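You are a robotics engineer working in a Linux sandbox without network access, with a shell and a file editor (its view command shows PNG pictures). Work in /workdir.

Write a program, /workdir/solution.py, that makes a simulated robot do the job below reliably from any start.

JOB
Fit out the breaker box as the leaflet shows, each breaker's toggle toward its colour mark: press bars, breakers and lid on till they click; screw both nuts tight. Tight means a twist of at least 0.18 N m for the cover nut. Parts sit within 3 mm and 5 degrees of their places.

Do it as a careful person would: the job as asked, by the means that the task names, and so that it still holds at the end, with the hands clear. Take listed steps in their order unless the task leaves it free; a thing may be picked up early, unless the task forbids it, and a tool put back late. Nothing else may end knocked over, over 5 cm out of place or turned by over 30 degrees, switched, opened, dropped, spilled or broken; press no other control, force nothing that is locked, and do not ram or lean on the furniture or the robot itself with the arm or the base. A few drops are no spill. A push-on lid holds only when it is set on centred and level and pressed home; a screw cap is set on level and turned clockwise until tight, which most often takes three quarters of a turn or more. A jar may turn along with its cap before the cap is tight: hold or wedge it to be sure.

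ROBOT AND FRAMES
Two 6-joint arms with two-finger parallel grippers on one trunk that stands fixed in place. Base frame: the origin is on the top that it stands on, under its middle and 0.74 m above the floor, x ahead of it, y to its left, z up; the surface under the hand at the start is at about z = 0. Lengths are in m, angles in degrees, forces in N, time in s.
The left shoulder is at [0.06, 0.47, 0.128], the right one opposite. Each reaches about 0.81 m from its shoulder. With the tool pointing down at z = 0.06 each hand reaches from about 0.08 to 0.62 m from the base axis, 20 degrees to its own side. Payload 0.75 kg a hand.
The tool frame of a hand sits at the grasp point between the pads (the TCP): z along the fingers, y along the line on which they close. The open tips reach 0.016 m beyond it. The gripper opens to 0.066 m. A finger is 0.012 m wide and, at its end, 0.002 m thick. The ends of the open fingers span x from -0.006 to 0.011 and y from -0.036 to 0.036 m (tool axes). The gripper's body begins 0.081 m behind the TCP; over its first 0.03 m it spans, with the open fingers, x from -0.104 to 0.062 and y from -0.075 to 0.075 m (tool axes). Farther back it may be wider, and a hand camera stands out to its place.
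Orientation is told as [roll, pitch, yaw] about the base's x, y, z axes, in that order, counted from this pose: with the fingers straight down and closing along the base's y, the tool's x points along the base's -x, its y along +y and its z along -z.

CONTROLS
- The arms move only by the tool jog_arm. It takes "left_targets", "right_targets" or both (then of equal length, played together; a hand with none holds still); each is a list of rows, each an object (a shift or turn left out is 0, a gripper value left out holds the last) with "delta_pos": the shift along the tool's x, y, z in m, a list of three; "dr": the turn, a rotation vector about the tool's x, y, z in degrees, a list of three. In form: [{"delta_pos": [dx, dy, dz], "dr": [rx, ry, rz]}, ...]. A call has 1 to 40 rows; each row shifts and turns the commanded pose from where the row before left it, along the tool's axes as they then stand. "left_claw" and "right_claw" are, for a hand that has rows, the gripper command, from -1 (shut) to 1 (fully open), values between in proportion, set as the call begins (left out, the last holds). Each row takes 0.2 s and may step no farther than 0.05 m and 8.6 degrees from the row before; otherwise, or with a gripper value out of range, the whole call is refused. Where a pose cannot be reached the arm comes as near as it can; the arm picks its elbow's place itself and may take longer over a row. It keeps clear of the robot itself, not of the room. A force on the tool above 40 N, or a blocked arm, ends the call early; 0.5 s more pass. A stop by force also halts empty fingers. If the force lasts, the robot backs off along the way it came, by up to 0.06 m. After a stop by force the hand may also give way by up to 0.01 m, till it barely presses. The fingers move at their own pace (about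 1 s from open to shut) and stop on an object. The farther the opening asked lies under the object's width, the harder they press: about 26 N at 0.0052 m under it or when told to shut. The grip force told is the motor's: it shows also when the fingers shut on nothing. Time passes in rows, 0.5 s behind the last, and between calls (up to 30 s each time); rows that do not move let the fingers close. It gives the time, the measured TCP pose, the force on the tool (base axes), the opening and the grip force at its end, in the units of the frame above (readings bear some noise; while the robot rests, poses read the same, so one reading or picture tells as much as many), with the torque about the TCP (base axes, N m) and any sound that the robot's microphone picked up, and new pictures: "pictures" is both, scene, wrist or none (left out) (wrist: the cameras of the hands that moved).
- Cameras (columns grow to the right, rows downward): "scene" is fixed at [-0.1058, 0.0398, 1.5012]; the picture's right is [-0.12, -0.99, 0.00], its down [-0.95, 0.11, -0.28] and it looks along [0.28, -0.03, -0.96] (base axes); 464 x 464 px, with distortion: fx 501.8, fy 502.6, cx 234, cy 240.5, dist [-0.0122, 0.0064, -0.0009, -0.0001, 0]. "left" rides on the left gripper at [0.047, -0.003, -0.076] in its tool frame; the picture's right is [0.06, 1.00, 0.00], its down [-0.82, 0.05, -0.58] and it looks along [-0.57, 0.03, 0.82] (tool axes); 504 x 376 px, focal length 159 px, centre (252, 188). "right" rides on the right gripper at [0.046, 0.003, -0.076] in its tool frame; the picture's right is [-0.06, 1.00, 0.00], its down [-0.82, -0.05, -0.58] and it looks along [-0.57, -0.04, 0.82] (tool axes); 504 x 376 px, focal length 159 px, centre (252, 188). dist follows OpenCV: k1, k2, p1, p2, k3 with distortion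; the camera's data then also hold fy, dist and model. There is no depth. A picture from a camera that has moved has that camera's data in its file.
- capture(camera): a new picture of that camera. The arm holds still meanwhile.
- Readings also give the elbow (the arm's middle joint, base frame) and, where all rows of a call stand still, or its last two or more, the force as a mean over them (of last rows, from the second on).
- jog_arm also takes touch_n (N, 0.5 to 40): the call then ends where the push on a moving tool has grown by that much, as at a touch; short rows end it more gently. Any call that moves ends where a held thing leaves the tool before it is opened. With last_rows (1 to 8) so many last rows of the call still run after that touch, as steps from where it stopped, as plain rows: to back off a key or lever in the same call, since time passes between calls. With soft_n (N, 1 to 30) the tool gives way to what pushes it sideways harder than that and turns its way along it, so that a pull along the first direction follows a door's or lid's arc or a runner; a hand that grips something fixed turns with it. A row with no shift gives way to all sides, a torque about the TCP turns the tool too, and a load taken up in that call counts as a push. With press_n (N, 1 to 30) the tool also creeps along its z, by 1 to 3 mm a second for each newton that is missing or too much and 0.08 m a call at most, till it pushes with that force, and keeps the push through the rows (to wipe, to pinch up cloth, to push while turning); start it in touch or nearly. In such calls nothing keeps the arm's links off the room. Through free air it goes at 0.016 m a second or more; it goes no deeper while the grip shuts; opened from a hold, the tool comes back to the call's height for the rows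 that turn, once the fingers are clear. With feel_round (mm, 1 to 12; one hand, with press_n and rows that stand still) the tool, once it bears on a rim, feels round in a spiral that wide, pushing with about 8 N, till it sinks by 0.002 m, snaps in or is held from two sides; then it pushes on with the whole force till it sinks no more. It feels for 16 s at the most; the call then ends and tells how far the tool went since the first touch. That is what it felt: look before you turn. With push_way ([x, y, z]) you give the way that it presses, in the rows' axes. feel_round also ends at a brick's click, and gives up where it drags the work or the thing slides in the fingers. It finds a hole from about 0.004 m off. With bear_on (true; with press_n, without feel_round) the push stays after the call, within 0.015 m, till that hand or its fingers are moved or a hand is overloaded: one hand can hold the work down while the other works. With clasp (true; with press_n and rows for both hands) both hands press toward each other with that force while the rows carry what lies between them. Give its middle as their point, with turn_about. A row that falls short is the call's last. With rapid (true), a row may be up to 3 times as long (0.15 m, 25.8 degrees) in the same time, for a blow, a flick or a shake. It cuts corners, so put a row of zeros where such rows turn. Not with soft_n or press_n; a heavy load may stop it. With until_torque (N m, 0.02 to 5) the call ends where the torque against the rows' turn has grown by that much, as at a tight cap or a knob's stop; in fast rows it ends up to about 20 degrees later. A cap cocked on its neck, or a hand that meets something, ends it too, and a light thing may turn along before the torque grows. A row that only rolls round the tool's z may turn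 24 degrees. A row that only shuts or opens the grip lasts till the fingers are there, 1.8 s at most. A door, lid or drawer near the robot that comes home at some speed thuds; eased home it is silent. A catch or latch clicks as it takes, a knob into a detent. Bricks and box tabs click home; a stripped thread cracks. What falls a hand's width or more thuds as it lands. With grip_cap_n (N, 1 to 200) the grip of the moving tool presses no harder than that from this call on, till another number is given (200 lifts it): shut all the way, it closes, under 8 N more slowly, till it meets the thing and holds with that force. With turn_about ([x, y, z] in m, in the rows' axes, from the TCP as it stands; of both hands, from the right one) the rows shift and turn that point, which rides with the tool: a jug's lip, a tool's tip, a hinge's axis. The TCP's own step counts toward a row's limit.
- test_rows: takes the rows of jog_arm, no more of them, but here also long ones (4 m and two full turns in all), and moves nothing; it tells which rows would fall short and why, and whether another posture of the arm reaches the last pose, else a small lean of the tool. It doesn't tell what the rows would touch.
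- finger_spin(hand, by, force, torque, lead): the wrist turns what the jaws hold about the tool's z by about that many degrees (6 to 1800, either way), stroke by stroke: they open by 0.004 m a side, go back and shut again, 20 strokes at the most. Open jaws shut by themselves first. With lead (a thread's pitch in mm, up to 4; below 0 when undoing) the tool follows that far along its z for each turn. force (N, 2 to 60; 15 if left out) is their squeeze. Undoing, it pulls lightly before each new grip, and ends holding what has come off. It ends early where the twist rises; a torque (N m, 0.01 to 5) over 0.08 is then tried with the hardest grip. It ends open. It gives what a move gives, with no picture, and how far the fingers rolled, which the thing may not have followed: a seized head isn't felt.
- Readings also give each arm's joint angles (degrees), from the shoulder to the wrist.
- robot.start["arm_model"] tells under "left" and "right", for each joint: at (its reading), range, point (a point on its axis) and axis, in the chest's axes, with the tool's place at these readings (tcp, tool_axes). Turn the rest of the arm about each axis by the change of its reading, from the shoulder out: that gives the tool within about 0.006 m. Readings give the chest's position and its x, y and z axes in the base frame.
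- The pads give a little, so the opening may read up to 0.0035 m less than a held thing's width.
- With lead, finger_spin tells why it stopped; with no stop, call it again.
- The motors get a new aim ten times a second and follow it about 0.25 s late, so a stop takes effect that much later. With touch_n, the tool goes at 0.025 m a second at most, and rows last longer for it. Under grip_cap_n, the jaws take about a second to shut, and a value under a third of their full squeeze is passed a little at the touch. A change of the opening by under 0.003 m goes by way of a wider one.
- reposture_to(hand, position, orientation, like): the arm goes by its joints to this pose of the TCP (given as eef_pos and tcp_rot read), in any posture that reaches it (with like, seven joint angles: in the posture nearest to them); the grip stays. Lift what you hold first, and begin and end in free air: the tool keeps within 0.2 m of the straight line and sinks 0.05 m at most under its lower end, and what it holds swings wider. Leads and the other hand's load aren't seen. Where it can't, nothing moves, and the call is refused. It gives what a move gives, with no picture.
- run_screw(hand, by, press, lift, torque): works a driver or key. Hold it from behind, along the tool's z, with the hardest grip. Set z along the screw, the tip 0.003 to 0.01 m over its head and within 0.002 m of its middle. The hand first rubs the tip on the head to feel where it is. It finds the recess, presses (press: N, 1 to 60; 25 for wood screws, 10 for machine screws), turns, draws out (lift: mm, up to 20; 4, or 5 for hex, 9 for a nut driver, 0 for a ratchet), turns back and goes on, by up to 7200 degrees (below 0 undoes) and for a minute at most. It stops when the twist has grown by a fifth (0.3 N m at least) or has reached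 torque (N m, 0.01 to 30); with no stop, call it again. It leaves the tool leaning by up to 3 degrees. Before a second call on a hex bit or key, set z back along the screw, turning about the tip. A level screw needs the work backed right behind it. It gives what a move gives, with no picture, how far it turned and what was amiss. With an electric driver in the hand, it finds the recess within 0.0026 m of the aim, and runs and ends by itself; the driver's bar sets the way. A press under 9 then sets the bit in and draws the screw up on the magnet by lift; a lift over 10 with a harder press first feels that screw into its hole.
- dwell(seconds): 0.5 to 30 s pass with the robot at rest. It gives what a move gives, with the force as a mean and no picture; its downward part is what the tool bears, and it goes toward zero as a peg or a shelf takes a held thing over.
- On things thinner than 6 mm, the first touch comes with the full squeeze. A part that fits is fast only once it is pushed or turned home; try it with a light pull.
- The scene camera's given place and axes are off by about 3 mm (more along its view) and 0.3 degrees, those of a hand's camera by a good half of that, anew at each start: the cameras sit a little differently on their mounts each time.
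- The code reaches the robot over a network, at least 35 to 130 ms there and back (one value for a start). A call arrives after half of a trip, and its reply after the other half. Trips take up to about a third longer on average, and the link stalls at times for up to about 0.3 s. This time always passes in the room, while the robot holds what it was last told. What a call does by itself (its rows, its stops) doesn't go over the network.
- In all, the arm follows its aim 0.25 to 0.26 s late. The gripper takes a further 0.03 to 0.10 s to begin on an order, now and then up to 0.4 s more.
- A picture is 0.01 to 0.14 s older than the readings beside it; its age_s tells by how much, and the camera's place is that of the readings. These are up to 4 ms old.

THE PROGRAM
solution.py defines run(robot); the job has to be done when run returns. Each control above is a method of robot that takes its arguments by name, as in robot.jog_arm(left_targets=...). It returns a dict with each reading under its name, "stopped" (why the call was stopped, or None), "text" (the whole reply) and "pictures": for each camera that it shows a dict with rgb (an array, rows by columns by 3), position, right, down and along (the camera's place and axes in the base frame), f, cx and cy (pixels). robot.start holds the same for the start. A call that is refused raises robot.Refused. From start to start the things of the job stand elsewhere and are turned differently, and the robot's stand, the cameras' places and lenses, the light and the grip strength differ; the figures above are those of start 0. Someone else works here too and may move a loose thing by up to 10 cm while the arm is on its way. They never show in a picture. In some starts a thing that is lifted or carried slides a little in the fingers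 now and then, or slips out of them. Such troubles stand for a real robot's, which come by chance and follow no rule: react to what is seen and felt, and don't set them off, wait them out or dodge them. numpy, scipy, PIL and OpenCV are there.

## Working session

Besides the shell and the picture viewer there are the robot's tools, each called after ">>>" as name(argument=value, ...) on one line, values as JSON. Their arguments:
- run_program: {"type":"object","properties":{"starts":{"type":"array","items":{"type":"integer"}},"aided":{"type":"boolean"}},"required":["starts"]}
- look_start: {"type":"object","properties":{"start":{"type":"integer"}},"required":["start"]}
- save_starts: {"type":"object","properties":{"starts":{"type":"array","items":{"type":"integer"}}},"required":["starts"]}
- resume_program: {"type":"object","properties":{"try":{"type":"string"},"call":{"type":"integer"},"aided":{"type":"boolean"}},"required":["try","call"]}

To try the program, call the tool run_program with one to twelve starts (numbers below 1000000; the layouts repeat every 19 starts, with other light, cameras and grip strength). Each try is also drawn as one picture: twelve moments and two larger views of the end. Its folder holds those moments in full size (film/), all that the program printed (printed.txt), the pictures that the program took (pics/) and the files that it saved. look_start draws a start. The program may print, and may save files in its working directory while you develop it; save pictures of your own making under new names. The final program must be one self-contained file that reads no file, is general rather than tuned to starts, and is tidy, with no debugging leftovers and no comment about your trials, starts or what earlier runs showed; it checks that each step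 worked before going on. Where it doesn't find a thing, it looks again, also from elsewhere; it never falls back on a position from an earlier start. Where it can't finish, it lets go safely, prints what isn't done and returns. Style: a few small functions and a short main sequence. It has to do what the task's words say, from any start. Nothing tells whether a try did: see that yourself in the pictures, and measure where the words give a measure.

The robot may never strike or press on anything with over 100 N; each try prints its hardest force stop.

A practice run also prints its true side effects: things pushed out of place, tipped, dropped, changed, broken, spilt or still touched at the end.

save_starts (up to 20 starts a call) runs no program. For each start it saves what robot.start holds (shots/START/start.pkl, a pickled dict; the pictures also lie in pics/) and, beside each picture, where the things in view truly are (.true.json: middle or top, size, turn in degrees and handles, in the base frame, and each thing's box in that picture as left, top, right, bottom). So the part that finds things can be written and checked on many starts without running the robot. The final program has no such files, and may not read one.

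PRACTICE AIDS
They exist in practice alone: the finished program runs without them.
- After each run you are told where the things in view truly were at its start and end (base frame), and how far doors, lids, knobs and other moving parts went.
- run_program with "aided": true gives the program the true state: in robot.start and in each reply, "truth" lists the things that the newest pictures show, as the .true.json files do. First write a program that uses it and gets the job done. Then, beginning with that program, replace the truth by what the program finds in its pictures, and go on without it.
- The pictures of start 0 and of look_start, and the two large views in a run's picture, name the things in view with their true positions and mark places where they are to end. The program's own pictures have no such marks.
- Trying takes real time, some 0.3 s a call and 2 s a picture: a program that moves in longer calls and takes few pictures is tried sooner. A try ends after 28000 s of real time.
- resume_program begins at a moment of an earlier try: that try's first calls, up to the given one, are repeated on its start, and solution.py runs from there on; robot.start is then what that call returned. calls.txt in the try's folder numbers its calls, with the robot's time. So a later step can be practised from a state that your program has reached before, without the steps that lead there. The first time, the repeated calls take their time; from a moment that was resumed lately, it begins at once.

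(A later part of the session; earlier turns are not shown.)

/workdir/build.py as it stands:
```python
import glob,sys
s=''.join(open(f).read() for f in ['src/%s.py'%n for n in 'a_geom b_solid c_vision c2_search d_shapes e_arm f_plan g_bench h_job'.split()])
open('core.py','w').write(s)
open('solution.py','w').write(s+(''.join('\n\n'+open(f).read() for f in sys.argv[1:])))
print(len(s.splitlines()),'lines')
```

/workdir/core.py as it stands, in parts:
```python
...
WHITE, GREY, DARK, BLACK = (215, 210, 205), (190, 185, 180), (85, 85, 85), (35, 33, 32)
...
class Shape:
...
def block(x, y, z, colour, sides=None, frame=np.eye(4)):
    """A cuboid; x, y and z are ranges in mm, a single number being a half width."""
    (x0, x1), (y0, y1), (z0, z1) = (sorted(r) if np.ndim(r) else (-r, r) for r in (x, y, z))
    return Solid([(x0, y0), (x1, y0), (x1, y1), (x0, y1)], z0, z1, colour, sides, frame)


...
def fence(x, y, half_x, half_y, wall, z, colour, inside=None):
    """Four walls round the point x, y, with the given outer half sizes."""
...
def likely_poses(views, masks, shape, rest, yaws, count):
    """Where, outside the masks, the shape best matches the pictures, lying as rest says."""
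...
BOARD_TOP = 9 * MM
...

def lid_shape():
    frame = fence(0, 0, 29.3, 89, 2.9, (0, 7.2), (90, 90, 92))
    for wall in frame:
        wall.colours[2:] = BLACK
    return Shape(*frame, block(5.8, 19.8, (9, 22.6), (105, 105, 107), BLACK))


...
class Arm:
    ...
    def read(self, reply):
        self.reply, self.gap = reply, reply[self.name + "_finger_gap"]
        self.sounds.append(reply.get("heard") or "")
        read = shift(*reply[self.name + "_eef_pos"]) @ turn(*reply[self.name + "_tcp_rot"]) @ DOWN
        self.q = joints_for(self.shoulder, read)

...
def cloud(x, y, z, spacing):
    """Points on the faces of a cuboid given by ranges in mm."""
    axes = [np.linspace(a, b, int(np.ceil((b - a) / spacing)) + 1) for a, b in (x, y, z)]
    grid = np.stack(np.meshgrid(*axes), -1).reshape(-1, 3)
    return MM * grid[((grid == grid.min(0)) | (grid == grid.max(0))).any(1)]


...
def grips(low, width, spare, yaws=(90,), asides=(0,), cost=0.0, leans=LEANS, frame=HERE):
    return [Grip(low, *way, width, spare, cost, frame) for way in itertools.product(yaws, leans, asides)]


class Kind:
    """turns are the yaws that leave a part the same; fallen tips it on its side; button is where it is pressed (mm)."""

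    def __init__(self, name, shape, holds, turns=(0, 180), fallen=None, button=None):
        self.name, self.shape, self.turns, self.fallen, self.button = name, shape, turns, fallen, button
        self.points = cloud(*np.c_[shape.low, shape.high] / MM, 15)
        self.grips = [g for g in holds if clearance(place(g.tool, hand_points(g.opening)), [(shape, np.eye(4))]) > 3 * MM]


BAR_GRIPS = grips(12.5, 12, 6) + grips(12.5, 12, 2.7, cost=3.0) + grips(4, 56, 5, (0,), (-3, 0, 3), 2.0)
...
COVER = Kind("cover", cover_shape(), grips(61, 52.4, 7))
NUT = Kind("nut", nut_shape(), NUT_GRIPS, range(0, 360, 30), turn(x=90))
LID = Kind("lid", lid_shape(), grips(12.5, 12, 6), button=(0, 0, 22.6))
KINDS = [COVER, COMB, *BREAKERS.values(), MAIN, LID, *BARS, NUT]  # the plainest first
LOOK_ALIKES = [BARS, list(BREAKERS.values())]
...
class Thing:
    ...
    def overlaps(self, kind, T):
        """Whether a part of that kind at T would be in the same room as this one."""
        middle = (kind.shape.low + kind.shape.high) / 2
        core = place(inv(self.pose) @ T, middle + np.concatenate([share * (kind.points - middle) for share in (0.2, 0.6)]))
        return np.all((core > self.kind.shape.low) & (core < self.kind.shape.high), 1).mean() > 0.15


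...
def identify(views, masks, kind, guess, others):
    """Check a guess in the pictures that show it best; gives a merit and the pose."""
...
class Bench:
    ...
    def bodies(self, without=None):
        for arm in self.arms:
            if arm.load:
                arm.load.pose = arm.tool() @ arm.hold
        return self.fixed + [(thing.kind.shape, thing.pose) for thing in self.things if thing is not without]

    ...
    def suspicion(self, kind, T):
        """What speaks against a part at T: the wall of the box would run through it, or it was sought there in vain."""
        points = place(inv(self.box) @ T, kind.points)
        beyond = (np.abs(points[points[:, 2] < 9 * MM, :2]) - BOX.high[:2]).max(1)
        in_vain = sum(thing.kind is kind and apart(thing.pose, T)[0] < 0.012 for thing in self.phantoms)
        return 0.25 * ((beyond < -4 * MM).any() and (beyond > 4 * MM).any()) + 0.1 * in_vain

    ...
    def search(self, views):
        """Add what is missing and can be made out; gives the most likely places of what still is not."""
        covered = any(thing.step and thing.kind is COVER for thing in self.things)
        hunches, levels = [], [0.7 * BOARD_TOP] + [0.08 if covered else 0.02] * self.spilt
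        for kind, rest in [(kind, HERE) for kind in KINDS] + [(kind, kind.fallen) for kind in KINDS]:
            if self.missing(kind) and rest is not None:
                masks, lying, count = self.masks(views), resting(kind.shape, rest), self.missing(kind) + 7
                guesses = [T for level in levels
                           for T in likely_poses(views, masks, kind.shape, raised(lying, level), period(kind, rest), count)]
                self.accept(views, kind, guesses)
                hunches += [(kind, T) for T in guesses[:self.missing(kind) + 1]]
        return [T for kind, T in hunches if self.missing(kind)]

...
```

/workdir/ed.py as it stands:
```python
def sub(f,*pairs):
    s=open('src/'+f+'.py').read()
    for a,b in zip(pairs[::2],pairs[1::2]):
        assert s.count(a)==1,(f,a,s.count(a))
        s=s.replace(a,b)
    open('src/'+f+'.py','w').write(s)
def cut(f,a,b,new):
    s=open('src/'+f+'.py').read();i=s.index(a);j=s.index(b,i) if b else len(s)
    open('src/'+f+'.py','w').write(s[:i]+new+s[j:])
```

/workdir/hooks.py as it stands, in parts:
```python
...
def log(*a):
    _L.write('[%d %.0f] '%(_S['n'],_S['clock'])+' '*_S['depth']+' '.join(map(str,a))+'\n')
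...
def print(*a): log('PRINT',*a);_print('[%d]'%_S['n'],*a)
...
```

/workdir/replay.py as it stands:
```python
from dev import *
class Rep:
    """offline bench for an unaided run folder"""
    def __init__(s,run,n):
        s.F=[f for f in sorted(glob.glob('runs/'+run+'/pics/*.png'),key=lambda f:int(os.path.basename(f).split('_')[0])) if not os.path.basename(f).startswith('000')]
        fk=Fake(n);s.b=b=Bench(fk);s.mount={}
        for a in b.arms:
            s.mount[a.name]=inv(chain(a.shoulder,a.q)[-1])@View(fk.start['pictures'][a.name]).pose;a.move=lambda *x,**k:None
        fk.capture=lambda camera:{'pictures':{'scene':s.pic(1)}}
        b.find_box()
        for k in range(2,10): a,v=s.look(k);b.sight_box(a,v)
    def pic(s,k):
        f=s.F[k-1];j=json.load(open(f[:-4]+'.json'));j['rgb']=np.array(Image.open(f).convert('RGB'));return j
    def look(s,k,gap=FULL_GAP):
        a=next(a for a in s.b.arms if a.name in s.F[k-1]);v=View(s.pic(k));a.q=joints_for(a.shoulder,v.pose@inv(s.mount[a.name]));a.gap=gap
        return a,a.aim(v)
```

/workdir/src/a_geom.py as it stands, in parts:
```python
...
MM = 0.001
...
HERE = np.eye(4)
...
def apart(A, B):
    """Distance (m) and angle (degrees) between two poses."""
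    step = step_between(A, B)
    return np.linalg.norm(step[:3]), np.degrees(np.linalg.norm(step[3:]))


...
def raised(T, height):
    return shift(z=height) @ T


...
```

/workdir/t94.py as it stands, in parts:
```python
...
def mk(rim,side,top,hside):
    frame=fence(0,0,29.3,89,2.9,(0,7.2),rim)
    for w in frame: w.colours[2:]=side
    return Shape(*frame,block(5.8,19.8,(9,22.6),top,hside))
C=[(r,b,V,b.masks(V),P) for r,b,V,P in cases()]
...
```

```bash
cd /workdir; cat > t96.py <<'E'
from t94 import *
NEW=mk((120,126,124),BLACK,(140,142,142),BLACK)
AF=[mk((90,90,92),BLACK,(105,105,107),BLACK),mk((60,60,62),BLACK,(105,105,107),BLACK),Shape(block(29.3,89,(0,7.2),(55,72,58)),block(5.8,19.8,(9,22.6),(105,105,107)))]
def ev2(i):
    r,b,V,M,P=C[i];out=r[-3:];LID.shape=NEW
    for s in AF:
        G=likely_poses(V,M,s,raised(HERE,.7*BOARD_TOP),180,8);tr=[];fa=[0];sh=[0]
        for k,T in enumerate(G):
            m,Q=identify(V,M,LID,T,b.bodies());m-=b.suspicion(LID,Q)
            if any(t.overlaps(LID,Q) for t in b.things if not(t.step and t.kind is COVER)): continue
            d=apart(P,Q)[0]
            (tr.append((k,round(m,2))) if d<.012 else sh.append(m) if d<.12 else fa.append(m))
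        out+=' | %s sh %.2f fa %.2f n%d'%([(k,float(m)) for k,m in tr],max(sh),max(fa),len(G))
    return out
if __name__=='__main__':
    with mp.Pool(2) as p:
        for o in p.imap(ev2,range(len(C))): print(o)
E
time OMP_NUM_THREADS=1 OPENBLAS_NUM_THREADS=1 python3 t96.py
```

```text
t64 | [(0, 0.54)] sh 0.12 fa 0.20 n8 | [(0, 0.54)] sh 0.33 fa 0.20 n8 | [(0, 0.53)] sh 0.00 fa 0.00 n8
t67 | [(0, 0.44)] sh 0.22 fa 0.00 n8 | [(0, 0.44)] sh 0.21 fa 0.00 n8 | [(0, 0.43)] sh 0.21 fa 0.00 n8
t73 | [(0, 0.59)] sh 0.33 fa 0.00 n8 | [(0, 0.59)] sh 0.33 fa 0.00 n8 | [] sh 0.00 fa 0.01 n8
t83 | [(0, 0.55)] sh 0.00 fa 0.23 n8 | [(0, 0.55)] sh 0.22 fa 0.23 n8 | [(1, 0.55)] sh 0.00 fa 0.00 n8
t86 | [(0, 0.6)] sh 0.31 fa 0.00 n8 | [(0, 0.6)] sh 0.31 fa 0.00 n8 | [(0, 0.6)] sh 0.00 fa 0.00 n8
t92 | [(0, 0.47)] sh 0.30 fa 0.00 n8 | [(0, 0.47)] sh 0.30 fa 0.00 n8 | [] sh 0.00 fa 0.00 n8
100 | [(0, 0.6)] sh 0.27 fa 0.00 n8 | [(0, 0.6)] sh 0.30 fa 0.00 n8 | [(1, 0.6)] sh 0.00 fa 0.00 n8
101 | [(0, 0.58)] sh 0.25 fa 0.12 n8 | [(0, 0.58)] sh 0.25 fa 0.00 n8 | [(7, 0.58)] sh 0.00 fa 0.00 n8
102 | [(0, 0.56)] sh 0.20 fa 0.23 n8 | [(0, 0.56)] sh 0.35 fa 0.23 n8 | [(0, 0.56)] sh 0.00 fa 0.00 n8
103 | [(0, 0.58)] sh 0.00 fa 0.00 n8 | [(0, 0.58)] sh 0.36 fa 0.00 n8 | [] sh 0.00 fa 0.11 n8
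104 | [(0, 0.59)] sh 0.26 fa 0.13 n8 | [(0, 0.59)] sh 0.26 fa 0.14 n8 | [(3, 0.59)] sh 0.00 fa 0.00 n8
105 | [(0, 0.57)] sh 0.30 fa 0.00 n8 | [(0, 0.57)] sh 0.30 fa 0.15 n8 | [(0, 0.57)] sh 0.31 fa 0.00 n8
106 | [(0, 0.56)] sh 0.24 fa 0.00 n8 | [(0, 0.56)] sh 0.26 fa 0.00 n8 | [] sh 0.00 fa 0.01 n8
107 | [(0, 0.6)] sh 0.36 fa 0.00 n8 | [(0, 0.6)] sh 0.36 fa 0.00 n8 | [] sh 0.00 fa 0.00 n8
108 | [(0, 0.6)] sh 0.31 fa 0.00 n8 | [(0, 0.6)] sh 0.31 fa 0.00 n8 | [] sh 0.00 fa 0.00 n8
109 | [(0, 0.55)] sh 0.27 fa 0.00 n8 | [(0, 0.55)] sh 0.27 fa 0.00 n8 | [(6, 0.55)] sh 0.00 fa 0.00 n8
t97 | [(0, 0.56)] sh 0.25 fa 0.00 n8 | [(0, 0.56)] sh 0.25 fa 0.00 n8 | [] sh 0.00 fa 0.00 n8
t98 | [(0, 0.57)] sh 0.30 fa 0.00 n8 | [(0, 0.57)] sh 0.30 fa 0.00 n8 | [] sh 0.00 fa 0.00 n8
121 | [(0, 0.38)] sh 0.28 fa 0.12 n8 | [(0, 0.38)] sh 0.28 fa 0.12 n8 | [(1, 0.38)] sh 0.00 fa 0.00 n8
121 | [(0, 0.41)] sh 0.23 fa 0.00 n8 | [(0, 0.41)] sh 0.23 fa 0.00 n8 | [(0, 0.41)] sh 0.00 fa 0.04 n8
121 | [(0, 0.38)] sh 0.00 fa 0.00 n8 | [(1, 0.38)] sh 0.00 fa 0.00 n8 | [(2, 0.37)] sh 0.00 fa 0.00 n8
121 | [(0, 0.42)] sh 0.26 fa 0.12 n8 | [(0, 0.42)] sh 0.00 fa 0.12 n8 | [] sh 0.00 fa 0.04 n8
121 | [(1, 0.36)] sh 0.21 fa 0.06 n8 | [(0, 0.36)] sh 0.00 fa 0.00 n8 | [(0, 0.36)] sh 0.00 fa 0.09 n8
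real	3m20.752s
user	6m9.898s
sys	0m3.103s
```

```bash
cd /workdir; cat > e32.py <<'E'
exec(open('ed.py').read())
sub('d_shapes','''def lid_shape():
    frame = fence(0, 0, 29.3, 89, 2.9, (0, 7.2), (90, 90, 92))''','''def lid_shape(rim, handle):
    frame = fence(0, 0, 29.3, 89, 2.9, (0, 7.2), rim)''','(9, 22.6), (105, 105, 107), BLACK))','(9, 22.6), handle, BLACK))')
sub('f_plan','''    """turns are the yaws that leave a part the same; fallen tips it on its side; button is where it is pressed (mm)."""

    def __init__(self, name, shape, holds, turns=(0, 180), fallen=None, button=None):
        self.name, self.shape, self.turns, self.fallen, self.button = name, shape, turns, fallen, button
        self.points = cloud(*np.c_[shape.low, shape.high] / MM, 15)
''','''    """turns are the yaws that leave a part the same; fallen tips it on its side; button is where it is pressed (mm).

    afar is how the part looks in a coarse search, where thin bright edges are lost."""

    def __init__(self, name, shape, holds, turns=(0, 180), fallen=None, button=None, afar=None):
        self.name, self.shape, self.turns, self.fallen, self.button = name, shape, turns, fallen, button
        self.afar, self.points = afar or shape, cloud(*np.c_[shape.low, shape.high] / MM, 15)
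''','''LID = Kind("lid", lid_shape(), grips(12.5, 12, 6), button=(0, 0, 22.6))
''','''LID = Kind("lid", lid_shape((120, 126, 124), (140, 142, 142)), grips(12.5, 12, 6), button=(0, 0, 22.6),
           afar=lid_shape((90, 90, 92), (105, 105, 107)))
''')
sub('g_bench','likely_poses(views, masks, kind.shape, raised(lying','likely_poses(views, masks, kind.afar, raised(lying')
E
python3 e32.py; python3 build.py hooks.py; cat > t97.py <<'E'
import re,glob,collections,numpy as np
M=collections.defaultdict(list);F=collections.defaultdict(list);RF=collections.defaultdict(list)
for f in sorted(glob.glob('runs/02[5-9]_*/log.txt')+glob.glob('runs/03*/log.txt')):
    ids=[];run=f.split('/')[1]
    for l in open(f):
        m=re.search(r'ident (.*?) ([\d.]+) \[(.*?)\] yaw (\S+) tilt (\S+)',l)
        if m: ids.append((m[1],float(m[2]),np.array(m[3].split(),float)))
        m=re.search(r'STOCK (.*?) \[(.*?)\] yaw (\S+) tilt (\S+)',l)
        if m:
            p=np.array(m[2].split(),float);c=[i for i in ids if i[0]==m[1] and np.abs(i[2]-p)[:2].max()<.2]
            if c: M[m[1]].append((c[-1][1],run))
        m=re.search(r'refit (.*?) ([\d.]+) \(',l)
        if m and float(m[2])>0: RF[m[1]].append((float(m[2]),run))
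for D in (M,RF):
  for k,v in D.items():
    v=sorted(set(v));print('%-15s'%k,len(v),np.percentile([a for a,_ in v],[0,5,25,50]).round(2),[(a,r[:3]+r[9:]) for a,r in v[:5]])
  print()
E
python3 t97.py
```

```text
1669 lines
cover           76 [0.65 0.69 0.74 0.76] [(0.65, '02655'), (0.66, '02655'), (0.66, '02755'), (0.68, '02655'), (0.69, '02657')]
comb            74 [0.44 0.47 0.51 0.57] [(0.44, '02657'), (0.46, '02551'), (0.46, '02986'), (0.47, '02663'), (0.47, '030108')]
yellow breaker  197 [0.45 0.47 0.51 0.53] [(0.45, '02549'), (0.45, '02888'), (0.46, '02985'), (0.47, '02551'), (0.47, '02650')]
red breaker     149 [0.37 0.44 0.48 0.5 ] [(0.37, '02985'), (0.4, '02984'), (0.41, '02881'), (0.42, '02771'), (0.43, '02661')]
blue breaker    147 [0.41 0.45 0.49 0.51] [(0.41, '02878'), (0.44, '02549'), (0.44, '02764'), (0.44, '02878'), (0.44, '02985')]
main block      71 [0.43 0.48 0.52 0.57] [(0.43, '02871'), (0.44, '02771'), (0.46, '02881'), (0.48, '02663'), (0.48, '030101')]
lid             76 [0.28 0.32 0.4  0.43] [(0.28, '030102'), (0.29, '02764'), (0.3, '02545'), (0.3, '02883'), (0.32, '02987')]
earth bar       79 [0.13 0.21 0.27 0.31] [(0.13, '02871'), (0.15, '02663'), (0.15, '02793'), (0.19, '02771'), (0.21, '02880')]
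neutral bar     73 [0.15 0.19 0.24 0.27] [(0.15, '02989'), (0.15, '02991'), (0.17, '02772'), (0.18, '02551'), (0.19, '02879')]
nut             146 [0.29 0.39 0.46 0.49] [(0.29, '02656'), (0.33, '02880'), (0.33, '030106'), (0.35, '02549'), (0.38, '02987')]

earth bar       149 [0.17 0.27 0.35 0.4 ] [(0.17, '02774'), (0.2, '02793'), (0.22, '02774'), (0.22, '02793'), (0.23, '02873')]
neutral bar     143 [0.26 0.35 0.41 0.45] [(0.26, '02767'), (0.31, '02548'), (0.31, '02767'), (0.31, '02999'), (0.33, '02661')]
main block      151 [0.36 0.46 0.56 0.64] [(0.36, '02551'), (0.39, '030108'), (0.4, '02772'), (0.4, '02991'), (0.44, '02771')]
blue breaker    309 [0.28 0.48 0.59 0.63] [(0.28, '02764'), (0.29, '02878'), (0.3, '02878'), (0.32, '030107'), (0.33, '02657')]
red breaker     422 [0.23 0.33 0.57 0.62] [(0.23, '02985'), (0.25, '02984'), (0.27, '02544'), (0.27, '02768'), (0.28, '02985')]
yellow breaker  502 [0.26 0.54 0.6  0.65] [(0.26, '02888'), (0.3, '02888'), (0.33, '02546'), (0.38, '02546'), (0.44, '02755')]
comb            148 [0.45 0.51 0.55 0.57] [(0.45, '030102'), (0.48, '02545'), (0.49, '02994'), (0.5, '02883'), (0.51, '02550')]
cover           133 [0.66 0.72 0.79 0.83] [(0.66, '02545'), (0.71, '02755'), (0.71, '02871'), (0.72, '02544'), (0.72, '02545')]
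nut             302 [0.2  0.3  0.37 0.42] [(0.2, '02768'), (0.24, '02772'), (0.25, '02767'), (0.25, '02991'), (0.27, '02548')]
lid             125 [0.23 0.26 0.36 0.4 ] [(0.23, '02646'), (0.23, '02656'), (0.25, '02546'), (0.26, '02646'), (0.26, '02765')]
```

```bash
cd /workdir; python3 -c "import core"
```

```text
(no output)
```

>>> run_program(starts=[121,122,123,124,125,126,127,128,129,130,131,140], aided=true)

```text
start 121: the program ran to its end; ended at 1155 s after 699 calls; force stops 0; side effects: none; picture: runs/033_start121/film.png
truly, at the start (base frame, m): busbar comb middle [0.51, 0.025, 0.024], turned -90.0 degrees; breaker box cover middle [0.315, 0.447, 0.045], turned 84.0 degrees; earth terminal bar middle [0.439, -0.038, 0.021], turned -95.0 degrees; neutral terminal bar middle [0.481, 0.061, 0.021], turned -84.0 degrees; main breaker block middle [0.277, -0.444, 0.043], turned -179.0 degrees; twenty amp breaker middle [0.445, -0.19, 0.046], turned -90.0 degrees; ten amp breaker middle [0.3, -0.31, 0.046], turned -90.0 degrees; sixteen amp breaker middle [0.3, -0.19, 0.046], turned -90.0 degrees; sixteen amp breaker middle [0.445, -0.31, 0.046], turned -90.0 degrees; twenty amp breaker middle [0.3, -0.37, 0.046], turned -90.0 degrees; ten amp breaker middle [0.445, -0.25, 0.046], turned -90.0 degrees; sixteen amp breaker middle [0.3, -0.25, 0.046], turned -90.0 degrees; cover nut middle [0.533, 0.139, 0.019], turned -14.0 degrees; cover nut middle [0.593, -0.255, 0.01], turned -35.0 degrees; window lid middle [0.472, 0.273, 0.021], turned -94.0 degrees; breaker box back middle [0.315, 0.025, 0.052], turned -90.0 degrees
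truly, at the end (base frame, m): breaker box cover middle [0.313, 0.025, 0.059], turned -90.0 degrees; main breaker block middle [0.313, 0.09, 0.054], turned -90.0 degrees; twenty amp breaker middle [0.313, -0.011, 0.054], turned -90.0 degrees; ten amp breaker middle [0.313, -0.029, 0.054], turned -90.0 degrees; sixteen amp breaker middle [0.313, 0.026, 0.054], turned -90.0 degrees; sixteen amp breaker middle [0.313, -0.047, 0.054], turned -90.0 degrees; twenty amp breaker middle [0.313, 0.062, 0.054], turned -90.0 degrees; ten amp breaker middle [0.313, 0.044, 0.054], turned -90.0 degrees; sixteen amp breaker middle [0.313, 0.008, 0.054], turned -90.0 degrees; cover nut middle [0.313, 0.151, 0.09], turned -31.0 degrees; cover nut middle [0.313, -0.099, 0.09], turned -92.0 degrees; window lid middle [0.313, 0.025, 0.099], turned -90.0 degrees; breaker box back middle [0.313, 0.026, 0.052], turned -90.0 degrees
[657] Mishap: the lid is no longer held as it was.

start 122: the program ran to its end; ended at 1126 s after 700 calls; force stops 0; side effects: none; picture: runs/033_start122/film.png
truly, at the start (base frame, m): busbar comb middle [0.46, 0.075, 0.024], turned -90.0 degrees; breaker box cover middle [0.336, 0.469, 0.049], turned 167.0 degrees; earth terminal bar middle [0.457, 0.331, 0.021], turned -129.0 degrees; neutral terminal bar middle [0.476, 0.256, 0.021], turned -25.0 degrees; main breaker block middle [0.154, -0.174, 0.046], turned -178.0 degrees; twenty amp breaker middle [0.395, -0.14, 0.046], turned -90.0 degrees; ten amp breaker middle [0.25, -0.26, 0.046], turned -90.0 degrees; sixteen amp breaker middle [0.25, -0.14, 0.046], turned -90.0 degrees; sixteen amp breaker middle [0.395, -0.26, 0.046], turned -90.0 degrees; twenty amp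 breaker middle [0.25, -0.32, 0.046], turned -90.0 degrees; ten amp breaker middle [0.395, -0.2, 0.046], turned -90.0 degrees; sixteen amp breaker middle [0.25, -0.2, 0.046], turned -90.0 degrees; cover nut middle [0.39, 0.207, 0.019], turned 179.0 degrees; cover nut middle [0.478, -0.266, 0.019], turned 79.0 degrees; window lid middle [0.316, 0.307, 0.021], turned -154.0 degrees; breaker box back middle [0.265, 0.075, 0.052], turned -90.0 degrees
truly, at the end (base frame, m): breaker box cover middle [0.263, 0.074, 0.059], turned 90.0 degrees; main breaker block middle [0.264, 0.138, 0.054], turned -90.0 degrees; twenty amp breaker middle [0.264, 0.037, 0.054], turned -90.0 degrees; ten amp breaker middle [0.264, 0.092, 0.054], turned -90.0 degrees; sixteen amp breaker middle [0.264, 0.001, 0.054], turned -90.0 degrees; sixteen amp breaker middle [0.264, 0.074, 0.054], turned -90.0 degrees; twenty amp breaker middle [0.264, 0.11, 0.054], turned -90.0 degrees; ten amp breaker middle [0.264, 0.019, 0.054], turned -90.0 degrees; sixteen amp breaker middle [0.264, 0.056, 0.054], turned -90.0 degrees; cover nut middle [0.264, 0.199, 0.09], turned -134.0 degrees; cover nut middle [0.264, -0.051, 0.09], turned 118.0 degrees; window lid middle [0.263, 0.074, 0.099], turned -90.0 degrees; breaker box back middle [0.264, 0.074, 0.052], turned -90.0 degrees; breaker box work board middle [0.325, 0.075, 0.01], turned -90.0 degrees
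[312] Mishap: the red breaker is no longer held as it was.

start 123: the program ran to its end; ended at 925 s after 550 calls; force stops 0; side effects: none; picture: runs/033_start123/film.png
truly, at the start (base frame, m): busbar comb middle [0.46, -0.025, 0.024], turned -90.0 degrees; breaker box cover middle [0.341, 0.365, 0.045], turned -15.0 degrees; earth terminal bar middle [0.417, -0.001, 0.021], turned -151.0 degrees; neutral terminal bar middle [0.349, -0.21, 0.021], turned -178.0 degrees; main breaker block middle [0.155, -0.322, 0.046], turned 27.0 degrees; twenty amp breaker middle [0.395, -0.24, 0.046], turned -90.0 degrees; ten amp breaker middle [0.25, -0.36, 0.046], turned -90.0 degrees; sixteen amp breaker middle [0.25, -0.24, 0.046], turned -90.0 degrees; sixteen amp breaker middle [0.395, -0.36, 0.046], turned -90.0 degrees; twenty amp breaker middle [0.25, -0.42, 0.046], turned -90.0 degrees; ten amp breaker middle [0.395, -0.3, 0.046], turned -90.0 degrees; sixteen amp breaker middle [0.25, -0.3, 0.046], turned -90.0 degrees; cover nut middle [0.207, 0.148, 0.019], turned -11.0 degrees; cover nut middle [0.388, -0.086, 0.019], turned -164.0 degrees; window lid middle [0.325, 0.187, 0.021], turned 0.0 degrees; breaker box back middle [0.265, -0.025, 0.052], turned -90.0 degrees
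truly, at the end (base frame, m): breaker box cover middle [0.263, -0.024, 0.059], turned -90.0 degrees; main breaker block middle [0.262, 0.04, 0.054], turned -90.0 degrees; twenty amp breaker middle [0.262, 0.013, 0.054], turned -90.0 degrees; ten amp breaker middle [0.262, -0.005, 0.054], turned -91.0 degrees; sixteen amp breaker middle [0.262, -0.024, 0.054], turned -90.0 degrees; sixteen amp breaker middle [0.262, -0.096, 0.054], turned -90.0 degrees; twenty amp breaker middle [0.262, -0.06, 0.054], turned -90.0 degrees; ten amp breaker middle [0.262, -0.078, 0.054], turned -90.0 degrees; sixteen amp breaker middle [0.262, -0.042, 0.054], turned -91.0 degrees; cover nut middle [0.263, 0.101, 0.09], turned 28.0 degrees; cover nut middle [0.262, -0.149, 0.09], turned -1.0 degrees; window lid middle [0.263, -0.024, 0.099], turned -90.0 degrees; breaker box back middle [0.262, -0.024, 0.052], turned -90.0 degrees

start 124: the program ran to its end; ended at 956 s after 595 calls; force stops 0; side effects: none; picture: runs/033_start124/film.png
truly, at the start (base frame, m): busbar comb middle [0.46, 0.025, 0.024], turned -90.0 degrees; breaker box cover middle [0.396, 0.45, 0.043], turned 175.0 degrees; earth terminal bar middle [0.485, -0.153, 0.021], turned 61.0 degrees; neutral terminal bar middle [0.405, 0.07, 0.021], turned -90.0 degrees; main breaker block middle [0.449, -0.392, 0.046], turned 82.0 degrees; twenty amp breaker middle [0.395, -0.19, 0.046], turned -90.0 degrees; ten amp breaker middle [0.25, -0.31, 0.046], turned -90.0 degrees; sixteen amp breaker middle [0.25, -0.19, 0.046], turned -90.0 degrees; sixteen amp breaker middle [0.395, -0.31, 0.046], turned -90.0 degrees; twenty amp breaker middle [0.25, -0.37, 0.046], turned -90.0 degrees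; ten amp breaker middle [0.395, -0.25, 0.046], turned -90.0 degrees; sixteen amp breaker middle [0.25, -0.25, 0.046], turned -90.0 degrees; cover nut middle [0.203, 0.242, 0.019], turned -22.0 degrees; cover nut middle [0.42, -0.125, 0.019], turned 149.0 degrees; window lid middle [0.325, 0.237, 0.021], turned 0.0 degrees; breaker box back middle [0.265, 0.025, 0.052], turned -90.0 degrees
truly, at the end (base frame, m): breaker box cover middle [0.264, 0.023, 0.059], turned 90.0 degrees; main breaker block middle [0.263, 0.087, 0.054], turned -90.0 degrees; twenty amp breaker middle [0.263, 0.06, 0.054], turned -90.0 degrees; ten amp breaker middle [0.263, -0.031, 0.054], turned -90.0 degrees; sixteen amp breaker middle [0.263, -0.049, 0.054], turned -90.0 degrees; sixteen amp breaker middle [0.263, 0.006, 0.054], turned -90.0 degrees; twenty amp breaker middle [0.263, -0.013, 0.054], turned -90.0 degrees; ten amp breaker middle [0.263, 0.042, 0.054], turned -90.0 degrees; sixteen amp breaker middle [0.263, 0.024, 0.054], turned -90.0 degrees; cover nut middle [0.263, 0.149, 0.09], turned -179.0 degrees; cover nut middle [0.263, -0.101, 0.09], turned 13.0 degrees; window lid middle [0.264, 0.023, 0.099], turned -90.0 degrees; breaker box back middle [0.263, 0.024, 0.052], turned -90.0 degrees; breaker box work board middle [0.324, 0.024, 0.01], turned -90.0 degrees

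start 125: the program ran to its end; ended at 1209 s after 708 calls; force stops 0; side effects: none; picture: runs/033_start125/film.png
truly, at the start (base frame, m): busbar comb middle [0.51, 0.025, 0.024], turned -90.0 degrees; breaker box cover middle [0.377, 0.436, 0.045], turned 35.0 degrees; earth terminal bar middle [0.476, 0.146, 0.021], turned -145.0 degrees; neutral terminal bar middle [0.457, 0.085, 0.021], turned -172.0 degrees; main breaker block middle [0.483, -0.423, 0.046], turned -91.0 degrees; twenty amp breaker middle [0.445, -0.19, 0.046], turned -90.0 degrees; ten amp breaker middle [0.3, -0.31, 0.046], turned -90.0 degrees; sixteen amp breaker middle [0.3, -0.19, 0.046], turned -90.0 degrees; sixteen amp breaker middle [0.445, -0.31, 0.046], turned -90.0 degrees; twenty amp breaker middle [0.3, -0.37, 0.046], turned -90.0 degrees; ten amp breaker middle [0.445, -0.25, 0.046], turned -90.0 degrees; sixteen amp breaker middle [0.3, -0.25, 0.046], turned -90.0 degrees; cover nut middle [0.455, 0.041, 0.019], turned 23.0 degrees; cover nut middle [0.438, -0.357, 0.019], turned 3.0 degrees; window lid middle [0.375, 0.237, 0.021], turned 0.0 degrees; breaker box back middle [0.315, 0.025, 0.052], turned -90.0 degrees
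truly, at the end (base frame, m): breaker box cover middle [0.313, 0.025, 0.059], turned -90.0 degrees; main breaker block middle [0.313, 0.088, 0.054], turned -90.0 degrees; twenty amp breaker middle [0.313, -0.012, 0.054], turned -90.0 degrees; ten amp breaker middle [0.313, -0.03, 0.054], turned -90.0 degrees; sixteen amp breaker middle [0.313, -0.048, 0.054], turned -90.0 degrees; sixteen amp breaker middle [0.313, 0.007, 0.054], turned -90.0 degrees; twenty amp breaker middle [0.313, 0.061, 0.054], turned -90.0 degrees; ten amp breaker middle [0.313, 0.043, 0.054], turned -90.0 degrees; sixteen amp breaker middle [0.313, 0.025, 0.054], turned -90.0 degrees; cover nut middle [0.313, 0.15, 0.09], turned 4.0 degrees; cover nut middle [0.313, -0.1, 0.09], turned 73.0 degrees; window lid middle [0.313, 0.025, 0.099], turned -90.0 degrees

start 126: the program ran to its end; ended at 1921 s after 1189 calls; force stops 0; side effects: none; picture: runs/033_start126/film.png
truly, at the start (base frame, m): busbar comb middle [0.51, 0.025, 0.024], turned -90.0 degrees; breaker box cover middle [0.359, 0.468, 0.045], turned 74.0 degrees; earth terminal bar middle [0.529, -0.237, 0.021], turned -110.0 degrees; neutral terminal bar middle [0.455, -0.134, 0.021], turned 120.0 degrees; main breaker block middle [0.532, -0.344, 0.046], turned -7.0 degrees; twenty amp breaker middle [0.445, -0.19, 0.046], turned -90.0 degrees; ten amp breaker middle [0.3, -0.31, 0.046], turned -90.0 degrees; sixteen amp breaker middle [0.3, -0.19, 0.046], turned -90.0 degrees; sixteen amp breaker middle [0.445, -0.31, 0.046], turned -90.0 degrees; twenty amp breaker middle [0.3, -0.37, 0.046], turned -90.0 degrees; ten amp breaker middle [0.445, -0.25, 0.046], turned -90.0 degrees; sixteen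 amp breaker middle [0.3, -0.25, 0.046], turned -90.0 degrees; cover nut middle [0.54, -0.177, 0.019], turned -54.0 degrees; cover nut middle [0.525, -0.09, 0.019], turned 102.0 degrees; window lid middle [0.281, 0.263, 0.021], turned -180.0 degrees; breaker box back middle [0.315, 0.025, 0.052], turned -90.0 degrees
truly, at the end (base frame, m): breaker box cover middle [0.314, 0.024, 0.059], turned 90.0 degrees; main breaker block middle [0.314, 0.088, 0.054], turned -90.0 degrees; twenty amp breaker middle [0.314, -0.012, 0.054], turned -90.0 degrees; ten amp breaker middle [0.314, -0.03, 0.054], turned -90.0 degrees; sixteen amp breaker middle [0.314, -0.048, 0.054], turned -90.0 degrees; sixteen amp breaker middle [0.314, 0.025, 0.054], turned -91.0 degrees; twenty amp breaker middle [0.314, 0.061, 0.054], turned -90.0 degrees; ten amp breaker middle [0.314, 0.043, 0.054], turned -90.0 degrees; sixteen amp breaker middle [0.314, 0.006, 0.054], turned -90.0 degrees; cover nut middle [0.313, -0.1, 0.09], turned -159.0 degrees; cover nut middle [0.314, 0.15, 0.09], turned -179.0 degrees; window lid middle [0.314, 0.024, 0.099], turned -90.0 degrees; breaker box back middle [0.314, 0.025, 0.052], turned -90.0 degrees
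[228] Mishap: the earth bar does not go in.
[268] Mishap: the earth bar has slid in the fingers.
[298] Mishap: the earth bar has slid in the fingers.

start 127: the program ran to its end; ended at 908 s after 570 calls; force stops 0; side effects: none; picture: runs/033_start127/film.png
truly, at the start (base frame, m): busbar comb middle [0.46, 0.075, 0.024], turned -90.0 degrees; breaker box cover middle [0.386, 0.491, 0.045], turned 150.0 degrees; earth terminal bar middle [0.424, 0.15, 0.021], turned -116.0 degrees; neutral terminal bar middle [0.393, -0.064, 0.021], turned -62.0 degrees; main breaker block middle [0.485, -0.374, 0.043], turned 151.0 degrees; twenty amp breaker middle [0.395, -0.14, 0.046], turned -90.0 degrees; ten amp breaker middle [0.25, -0.26, 0.046], turned -90.0 degrees; sixteen amp breaker middle [0.25, -0.14, 0.046], turned -90.0 degrees; sixteen amp breaker middle [0.395, -0.26, 0.046], turned -90.0 degrees; twenty amp breaker middle [0.25, -0.32, 0.046], turned -90.0 degrees; ten amp breaker middle [0.395, -0.2, 0.046], turned -90.0 degrees; sixteen amp breaker middle [0.25, -0.2, 0.046], turned -90.0 degrees; cover nut middle [0.243, 0.299, 0.019], turned 157.0 degrees; cover nut middle [0.384, -0.317, 0.019], turned -106.0 degrees; window lid middle [0.398, 0.278, 0.021], turned -5.0 degrees; breaker box back middle [0.265, 0.075, 0.052], turned -90.0 degrees
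truly, at the end (base frame, m): breaker box cover middle [0.263, 0.074, 0.059], turned 90.0 degrees; main breaker block middle [0.264, 0.138, 0.054], turned -90.0 degrees; twenty amp breaker middle [0.264, 0.038, 0.054], turned -90.0 degrees; ten amp breaker middle [0.263, 0.02, 0.054], turned -90.0 degrees; sixteen amp breaker middle [0.264, 0.056, 0.054], turned -90.0 degrees; sixteen amp breaker middle [0.263, 0.002, 0.054], turned -90.0 degrees; twenty amp breaker middle [0.264, 0.111, 0.054], turned -90.0 degrees; ten amp breaker middle [0.264, 0.093, 0.054], turned -90.0 degrees; sixteen amp breaker middle [0.264, 0.074, 0.054], turned -90.0 degrees; cover nut middle [0.264, 0.199, 0.09], turned 104.0 degrees; cover nut middle [0.263, -0.051, 0.09], turned -177.0 degrees; window lid middle [0.263, 0.074, 0.099], turned -90.0 degrees; breaker box back middle [0.264, 0.074, 0.052], turned -90.0 degrees; breaker box work board middle [0.324, 0.074, 0.01], turned -90.0 degrees

start 128: the program ran to its end; ended at 980 s after 600 calls; force stops 0; side effects: none; picture: runs/033_start128/film.png
truly, at the start (base frame, m): busbar comb middle [0.51, -0.025, 0.024], turned -90.0 degrees; breaker box cover middle [0.385, 0.413, 0.045], turned -140.0 degrees; earth terminal bar middle [0.43, -0.173, 0.021], turned 78.0 degrees; neutral terminal bar middle [0.464, 0.029, 0.021], turned -124.0 degrees; main breaker block middle [0.499, -0.53, 0.037], turned 87.0 degrees; twenty amp breaker middle [0.445, -0.24, 0.046], turned -90.0 degrees; ten amp breaker middle [0.3, -0.36, 0.046], turned -90.0 degrees; sixteen amp breaker middle [0.3, -0.24, 0.046], turned -90.0 degrees; sixteen amp breaker middle [0.445, -0.36, 0.046], turned -90.0 degrees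; twenty amp breaker middle [0.3, -0.42, 0.046], turned -90.0 degrees; ten amp breaker middle [0.445, -0.3, 0.046], turned -90.0 degrees; sixteen amp breaker middle [0.3, -0.3, 0.046], turned -90.0 degrees; cover nut middle [0.544, 0.1, 0.019], turned 104.0 degrees; cover nut middle [0.429, 0.099, 0.019], turned 175.0 degrees; window lid middle [0.375, 0.187, 0.021], turned 0.0 degrees; breaker box back middle [0.315, -0.025, 0.052], turned -90.0 degrees
truly, at the end (base frame, m): breaker box cover middle [0.313, -0.026, 0.059], turned 90.0 degrees; main breaker block middle [0.314, 0.038, 0.054], turned -90.0 degrees; twenty amp breaker middle [0.314, -0.062, 0.054], turned -90.0 degrees; ten amp breaker middle [0.313, -0.08, 0.054], turned -90.0 degrees; sixteen amp breaker middle [0.314, -0.044, 0.054], turned -90.0 degrees; sixteen amp breaker middle [0.313, -0.098, 0.054], turned -90.0 degrees; twenty amp breaker middle [0.314, 0.011, 0.054], turned -90.0 degrees; ten amp breaker middle [0.314, -0.007, 0.054], turned -90.0 degrees; sixteen amp breaker middle [0.314, -0.026, 0.054], turned -90.0 degrees; cover nut middle [0.313, -0.151, 0.09], turned -50.0 degrees; cover nut middle [0.314, 0.099, 0.09], turned 4.0 degrees; window lid middle [0.313, -0.026, 0.099], turned -90.0 degrees; breaker box back middle [0.314, -0.026, 0.052], turned -90.0 degrees

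start 129: the program ran to its end; ended at 995 s after 611 calls; force stops 0; side effects: none; picture: runs/033_start129/film.png
truly, at the start (base frame, m): busbar comb middle [0.51, 0.075, 0.024], turned -90.0 degrees; breaker box cover middle [0.399, 0.507, 0.045], turned -172.0 degrees; earth terminal bar middle [0.452, 0.159, 0.021], turned 58.0 degrees; neutral terminal bar middle [0.543, -0.218, 0.021], turned -93.0 degrees; main breaker block middle [0.412, -0.446, 0.037], turned 116.0 degrees; twenty amp breaker middle [0.445, -0.14, 0.046], turned -90.0 degrees; ten amp breaker middle [0.3, -0.26, 0.046], turned -90.0 degrees; sixteen amp breaker middle [0.3, -0.14, 0.046], turned -90.0 degrees; sixteen amp breaker middle [0.445, -0.26, 0.046], turned -90.0 degrees; twenty amp breaker middle [0.3, -0.32, 0.046], turned -90.0 degrees; ten amp breaker middle [0.445, -0.2, 0.046], turned -90.0 degrees; sixteen amp breaker middle [0.3, -0.2, 0.046], turned -90.0 degrees; cover nut middle [0.499, 0.319, 0.019], turned -176.0 degrees; cover nut middle [0.272, -0.1, 0.019], turned 159.0 degrees; window lid middle [0.375, 0.287, 0.021], turned 0.0 degrees; breaker box back middle [0.315, 0.075, 0.052], turned -90.0 degrees
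truly, at the end (base frame, m): breaker box cover middle [0.314, 0.075, 0.059], turned 90.0 degrees; main breaker block middle [0.315, 0.139, 0.054], turned -90.0 degrees; twenty amp breaker middle [0.314, 0.038, 0.054], turned -90.0 degrees; ten amp breaker middle [0.314, 0.093, 0.054], turned -90.0 degrees; sixteen amp breaker middle [0.314, 0.002, 0.054], turned -90.0 degrees; sixteen amp breaker middle [0.314, 0.075, 0.054], turned -90.0 degrees; twenty amp breaker middle [0.314, 0.111, 0.054], turned -90.0 degrees; ten amp breaker middle [0.314, 0.02, 0.054], turned -90.0 degrees; sixteen amp breaker middle [0.314, 0.057, 0.054], turned -90.0 degrees; cover nut middle [0.315, 0.2, 0.09], turned -47.0 degrees; cover nut middle [0.314, -0.05, 0.09], turned 107.0 degrees; window lid middle [0.314, 0.075, 0.099], turned -90.0 degrees; breaker box back middle [0.314, 0.075, 0.052], turned -90.0 degrees; breaker box work board middle [0.375, 0.075, 0.01], turned -90.0 degrees

start 130: the program ran to its end; ended at 1058 s after 651 calls; force stops 0; side effects: none; picture: runs/033_start130/film.png
truly, at the start (base frame, m): busbar comb middle [0.51, -0.075, 0.024], turned -90.0 degrees; breaker box cover middle [0.398, 0.321, 0.045], turned -154.0 degrees; earth terminal bar middle [0.451, -0.148, 0.021], turned 171.0 degrees; neutral terminal bar middle [0.538, -0.223, 0.021], turned -85.0 degrees; main breaker block middle [0.525, -0.359, 0.046], turned -4.0 degrees; twenty amp breaker middle [0.445, -0.29, 0.046], turned -90.0 degrees; ten amp breaker middle [0.3, -0.41, 0.046], turned -90.0 degrees; sixteen amp breaker middle [0.3, -0.29, 0.046], turned -90.0 degrees; sixteen amp breaker middle [0.445, -0.41, 0.046], turned -90.0 degrees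; twenty amp breaker middle [0.3, -0.47, 0.046], turned -90.0 degrees; ten amp breaker middle [0.445, -0.35, 0.046], turned -90.0 degrees; sixteen amp breaker middle [0.3, -0.35, 0.046], turned -90.0 degrees; cover nut middle [0.457, 0.076, 0.019], turned 51.0 degrees; cover nut middle [0.443, 0.028, 0.019], turned -103.0 degrees; window lid middle [0.375, 0.137, 0.021], turned 0.0 degrees; breaker box back middle [0.315, -0.075, 0.052], turned -90.0 degrees
truly, at the end (base frame, m): breaker box cover middle [0.312, -0.072, 0.059], turned 90.0 degrees; main breaker block middle [0.312, -0.009, 0.054], turned -90.0 degrees; twenty amp breaker middle [0.312, -0.11, 0.054], turned -90.0 degrees; ten amp breaker middle [0.312, -0.055, 0.054], turned -90.0 degrees; sixteen amp breaker middle [0.312, -0.146, 0.054], turned -90.0 degrees; sixteen amp breaker middle [0.312, -0.073, 0.054], turned -90.0 degrees; twenty amp breaker middle [0.312, -0.037, 0.054], turned -90.0 degrees; ten amp breaker middle [0.312, -0.128, 0.054], turned -90.0 degrees; sixteen amp breaker middle [0.312, -0.091, 0.054], turned -90.0 degrees; cover nut middle [0.313, 0.052, 0.09], turned 164.0 degrees; cover nut middle [0.312, -0.198, 0.09], turned 127.0 degrees; window lid middle [0.312, -0.072, 0.099], turned 90.0 degrees; breaker box back middle [0.312, -0.073, 0.052], turned -90.0 degrees; breaker box work board middle [0.373, -0.073, 0.01], turned -90.0 degrees

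start 131: the program ran to its end; ended at 1373 s after 784 calls; force stops 0; side effects: none; picture: runs/033_start131/film.png
truly, at the start (base frame, m): busbar comb middle [0.51, 0.075, 0.024], turned -90.0 degrees; breaker box cover middle [0.424, 0.504, 0.045], turned 94.0 degrees; earth terminal bar middle [0.589, -0.194, 0.006], turned -124.0 degrees; neutral terminal bar middle [0.516, 0.243, 0.021], turned 30.0 degrees; main breaker block middle [0.283, -0.428, 0.018], turned -79.0 degrees; twenty amp breaker middle [0.445, -0.14, 0.046], turned -90.0 degrees; ten amp breaker middle [0.3, -0.26, 0.046], turned -90.0 degrees; sixteen amp breaker middle [0.3, -0.14, 0.046], turned -90.0 degrees; sixteen amp breaker middle [0.445, -0.26, 0.046], turned -90.0 degrees; twenty amp breaker middle [0.3, -0.32, 0.046], turned -90.0 degrees; ten amp breaker middle [0.445, -0.2, 0.046], turned -90.0 degrees; sixteen amp breaker middle [0.3, -0.2, 0.046], turned -90.0 degrees; cover nut middle [0.246, 0.273, 0.019], turned -24.0 degrees; cover nut middle [0.217, -0.235, 0.019], turned 124.0 degrees; window lid middle [0.375, 0.287, 0.021], turned 0.0 degrees; breaker box back middle [0.315, 0.075, 0.052], turned -90.0 degrees
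truly, at the end (base frame, m): breaker box cover middle [0.314, 0.074, 0.059], turned -90.0 degrees; main breaker block middle [0.314, 0.139, 0.054], turned -90.0 degrees; twenty amp breaker middle [0.314, 0.038, 0.054], turned -90.0 degrees; ten amp breaker middle [0.314, 0.093, 0.054], turned -90.0 degrees; sixteen amp breaker middle [0.314, 0.002, 0.054], turned -90.0 degrees; sixteen amp breaker middle [0.314, 0.075, 0.054], turned -90.0 degrees; twenty amp breaker middle [0.314, 0.111, 0.054], turned -90.0 degrees; ten amp breaker middle [0.314, 0.02, 0.054], turned -90.0 degrees; sixteen amp breaker middle [0.314, 0.057, 0.054], turned -90.0 degrees; cover nut middle [0.314, 0.2, 0.09], turned -42.0 degrees; cover nut middle [0.314, -0.05, 0.09], turned -51.0 degrees; window lid middle [0.314, 0.074, 0.099], turned -90.0 degrees; breaker box back middle [0.314, 0.075, 0.052], turned -90.0 degrees; breaker box work board middle [0.374, 0.075, 0.01], turned -90.0 degrees
[71] Mishap: the earth bar is not where it was.

start 140: the program ran to its end; ended at 1278 s after 733 calls; force stops 0; side effects: none; picture: runs/033_start140/film.png
truly, at the start (base frame, m): busbar comb middle [0.51, 0.025, 0.024], turned -90.0 degrees; breaker box cover middle [0.315, 0.447, 0.045], turned 84.0 degrees; earth terminal bar middle [0.439, -0.038, 0.021], turned -95.0 degrees; neutral terminal bar middle [0.481, 0.061, 0.021], turned -84.0 degrees; main breaker block middle [0.277, -0.444, 0.043], turned -179.0 degrees; twenty amp breaker middle [0.445, -0.19, 0.046], turned -90.0 degrees; ten amp breaker middle [0.3, -0.31, 0.046], turned -90.0 degrees; sixteen amp breaker middle [0.3, -0.19, 0.046], turned -90.0 degrees; sixteen amp breaker middle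 [0.445, -0.31, 0.046], turned -90.0 degrees; twenty amp breaker middle [0.3, -0.37, 0.046], turned -90.0 degrees; ten amp breaker middle [0.445, -0.25, 0.046], turned -90.0 degrees; sixteen amp breaker middle [0.3, -0.25, 0.046], turned -90.0 degrees; cover nut middle [0.533, 0.139, 0.019], turned -14.0 degrees; cover nut middle [0.593, -0.255, 0.01], turned -35.0 degrees; window lid middle [0.472, 0.273, 0.021], turned -94.0 degrees; breaker box back middle [0.315, 0.025, 0.052], turned -90.0 degrees
truly, at the end (base frame, m): breaker box cover middle [0.313, 0.025, 0.059], turned 90.0 degrees; main breaker block middle [0.313, 0.089, 0.054], turned -90.0 degrees; twenty amp breaker middle [0.313, -0.011, 0.054], turned -90.0 degrees; ten amp breaker middle [0.313, 0.043, 0.054], turned -90.0 degrees; sixteen amp breaker middle [0.313, -0.048, 0.054], turned -90.0 degrees; sixteen amp breaker middle [0.313, 0.025, 0.054], turned -90.0 degrees; twenty amp breaker middle [0.313, 0.062, 0.054], turned -90.0 degrees; ten amp breaker middle [0.313, -0.029, 0.054], turned -90.0 degrees; sixteen amp breaker middle [0.313, 0.007, 0.054], turned -90.0 degrees; cover nut middle [0.313, 0.15, 0.09], turned 113.0 degrees; cover nut middle [0.313, -0.1, 0.09], turned 64.0 degrees; window lid middle [0.313, 0.025, 0.099], turned -90.0 degrees; breaker box back middle [0.313, 0.025, 0.052], turned -90.0 degrees
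```

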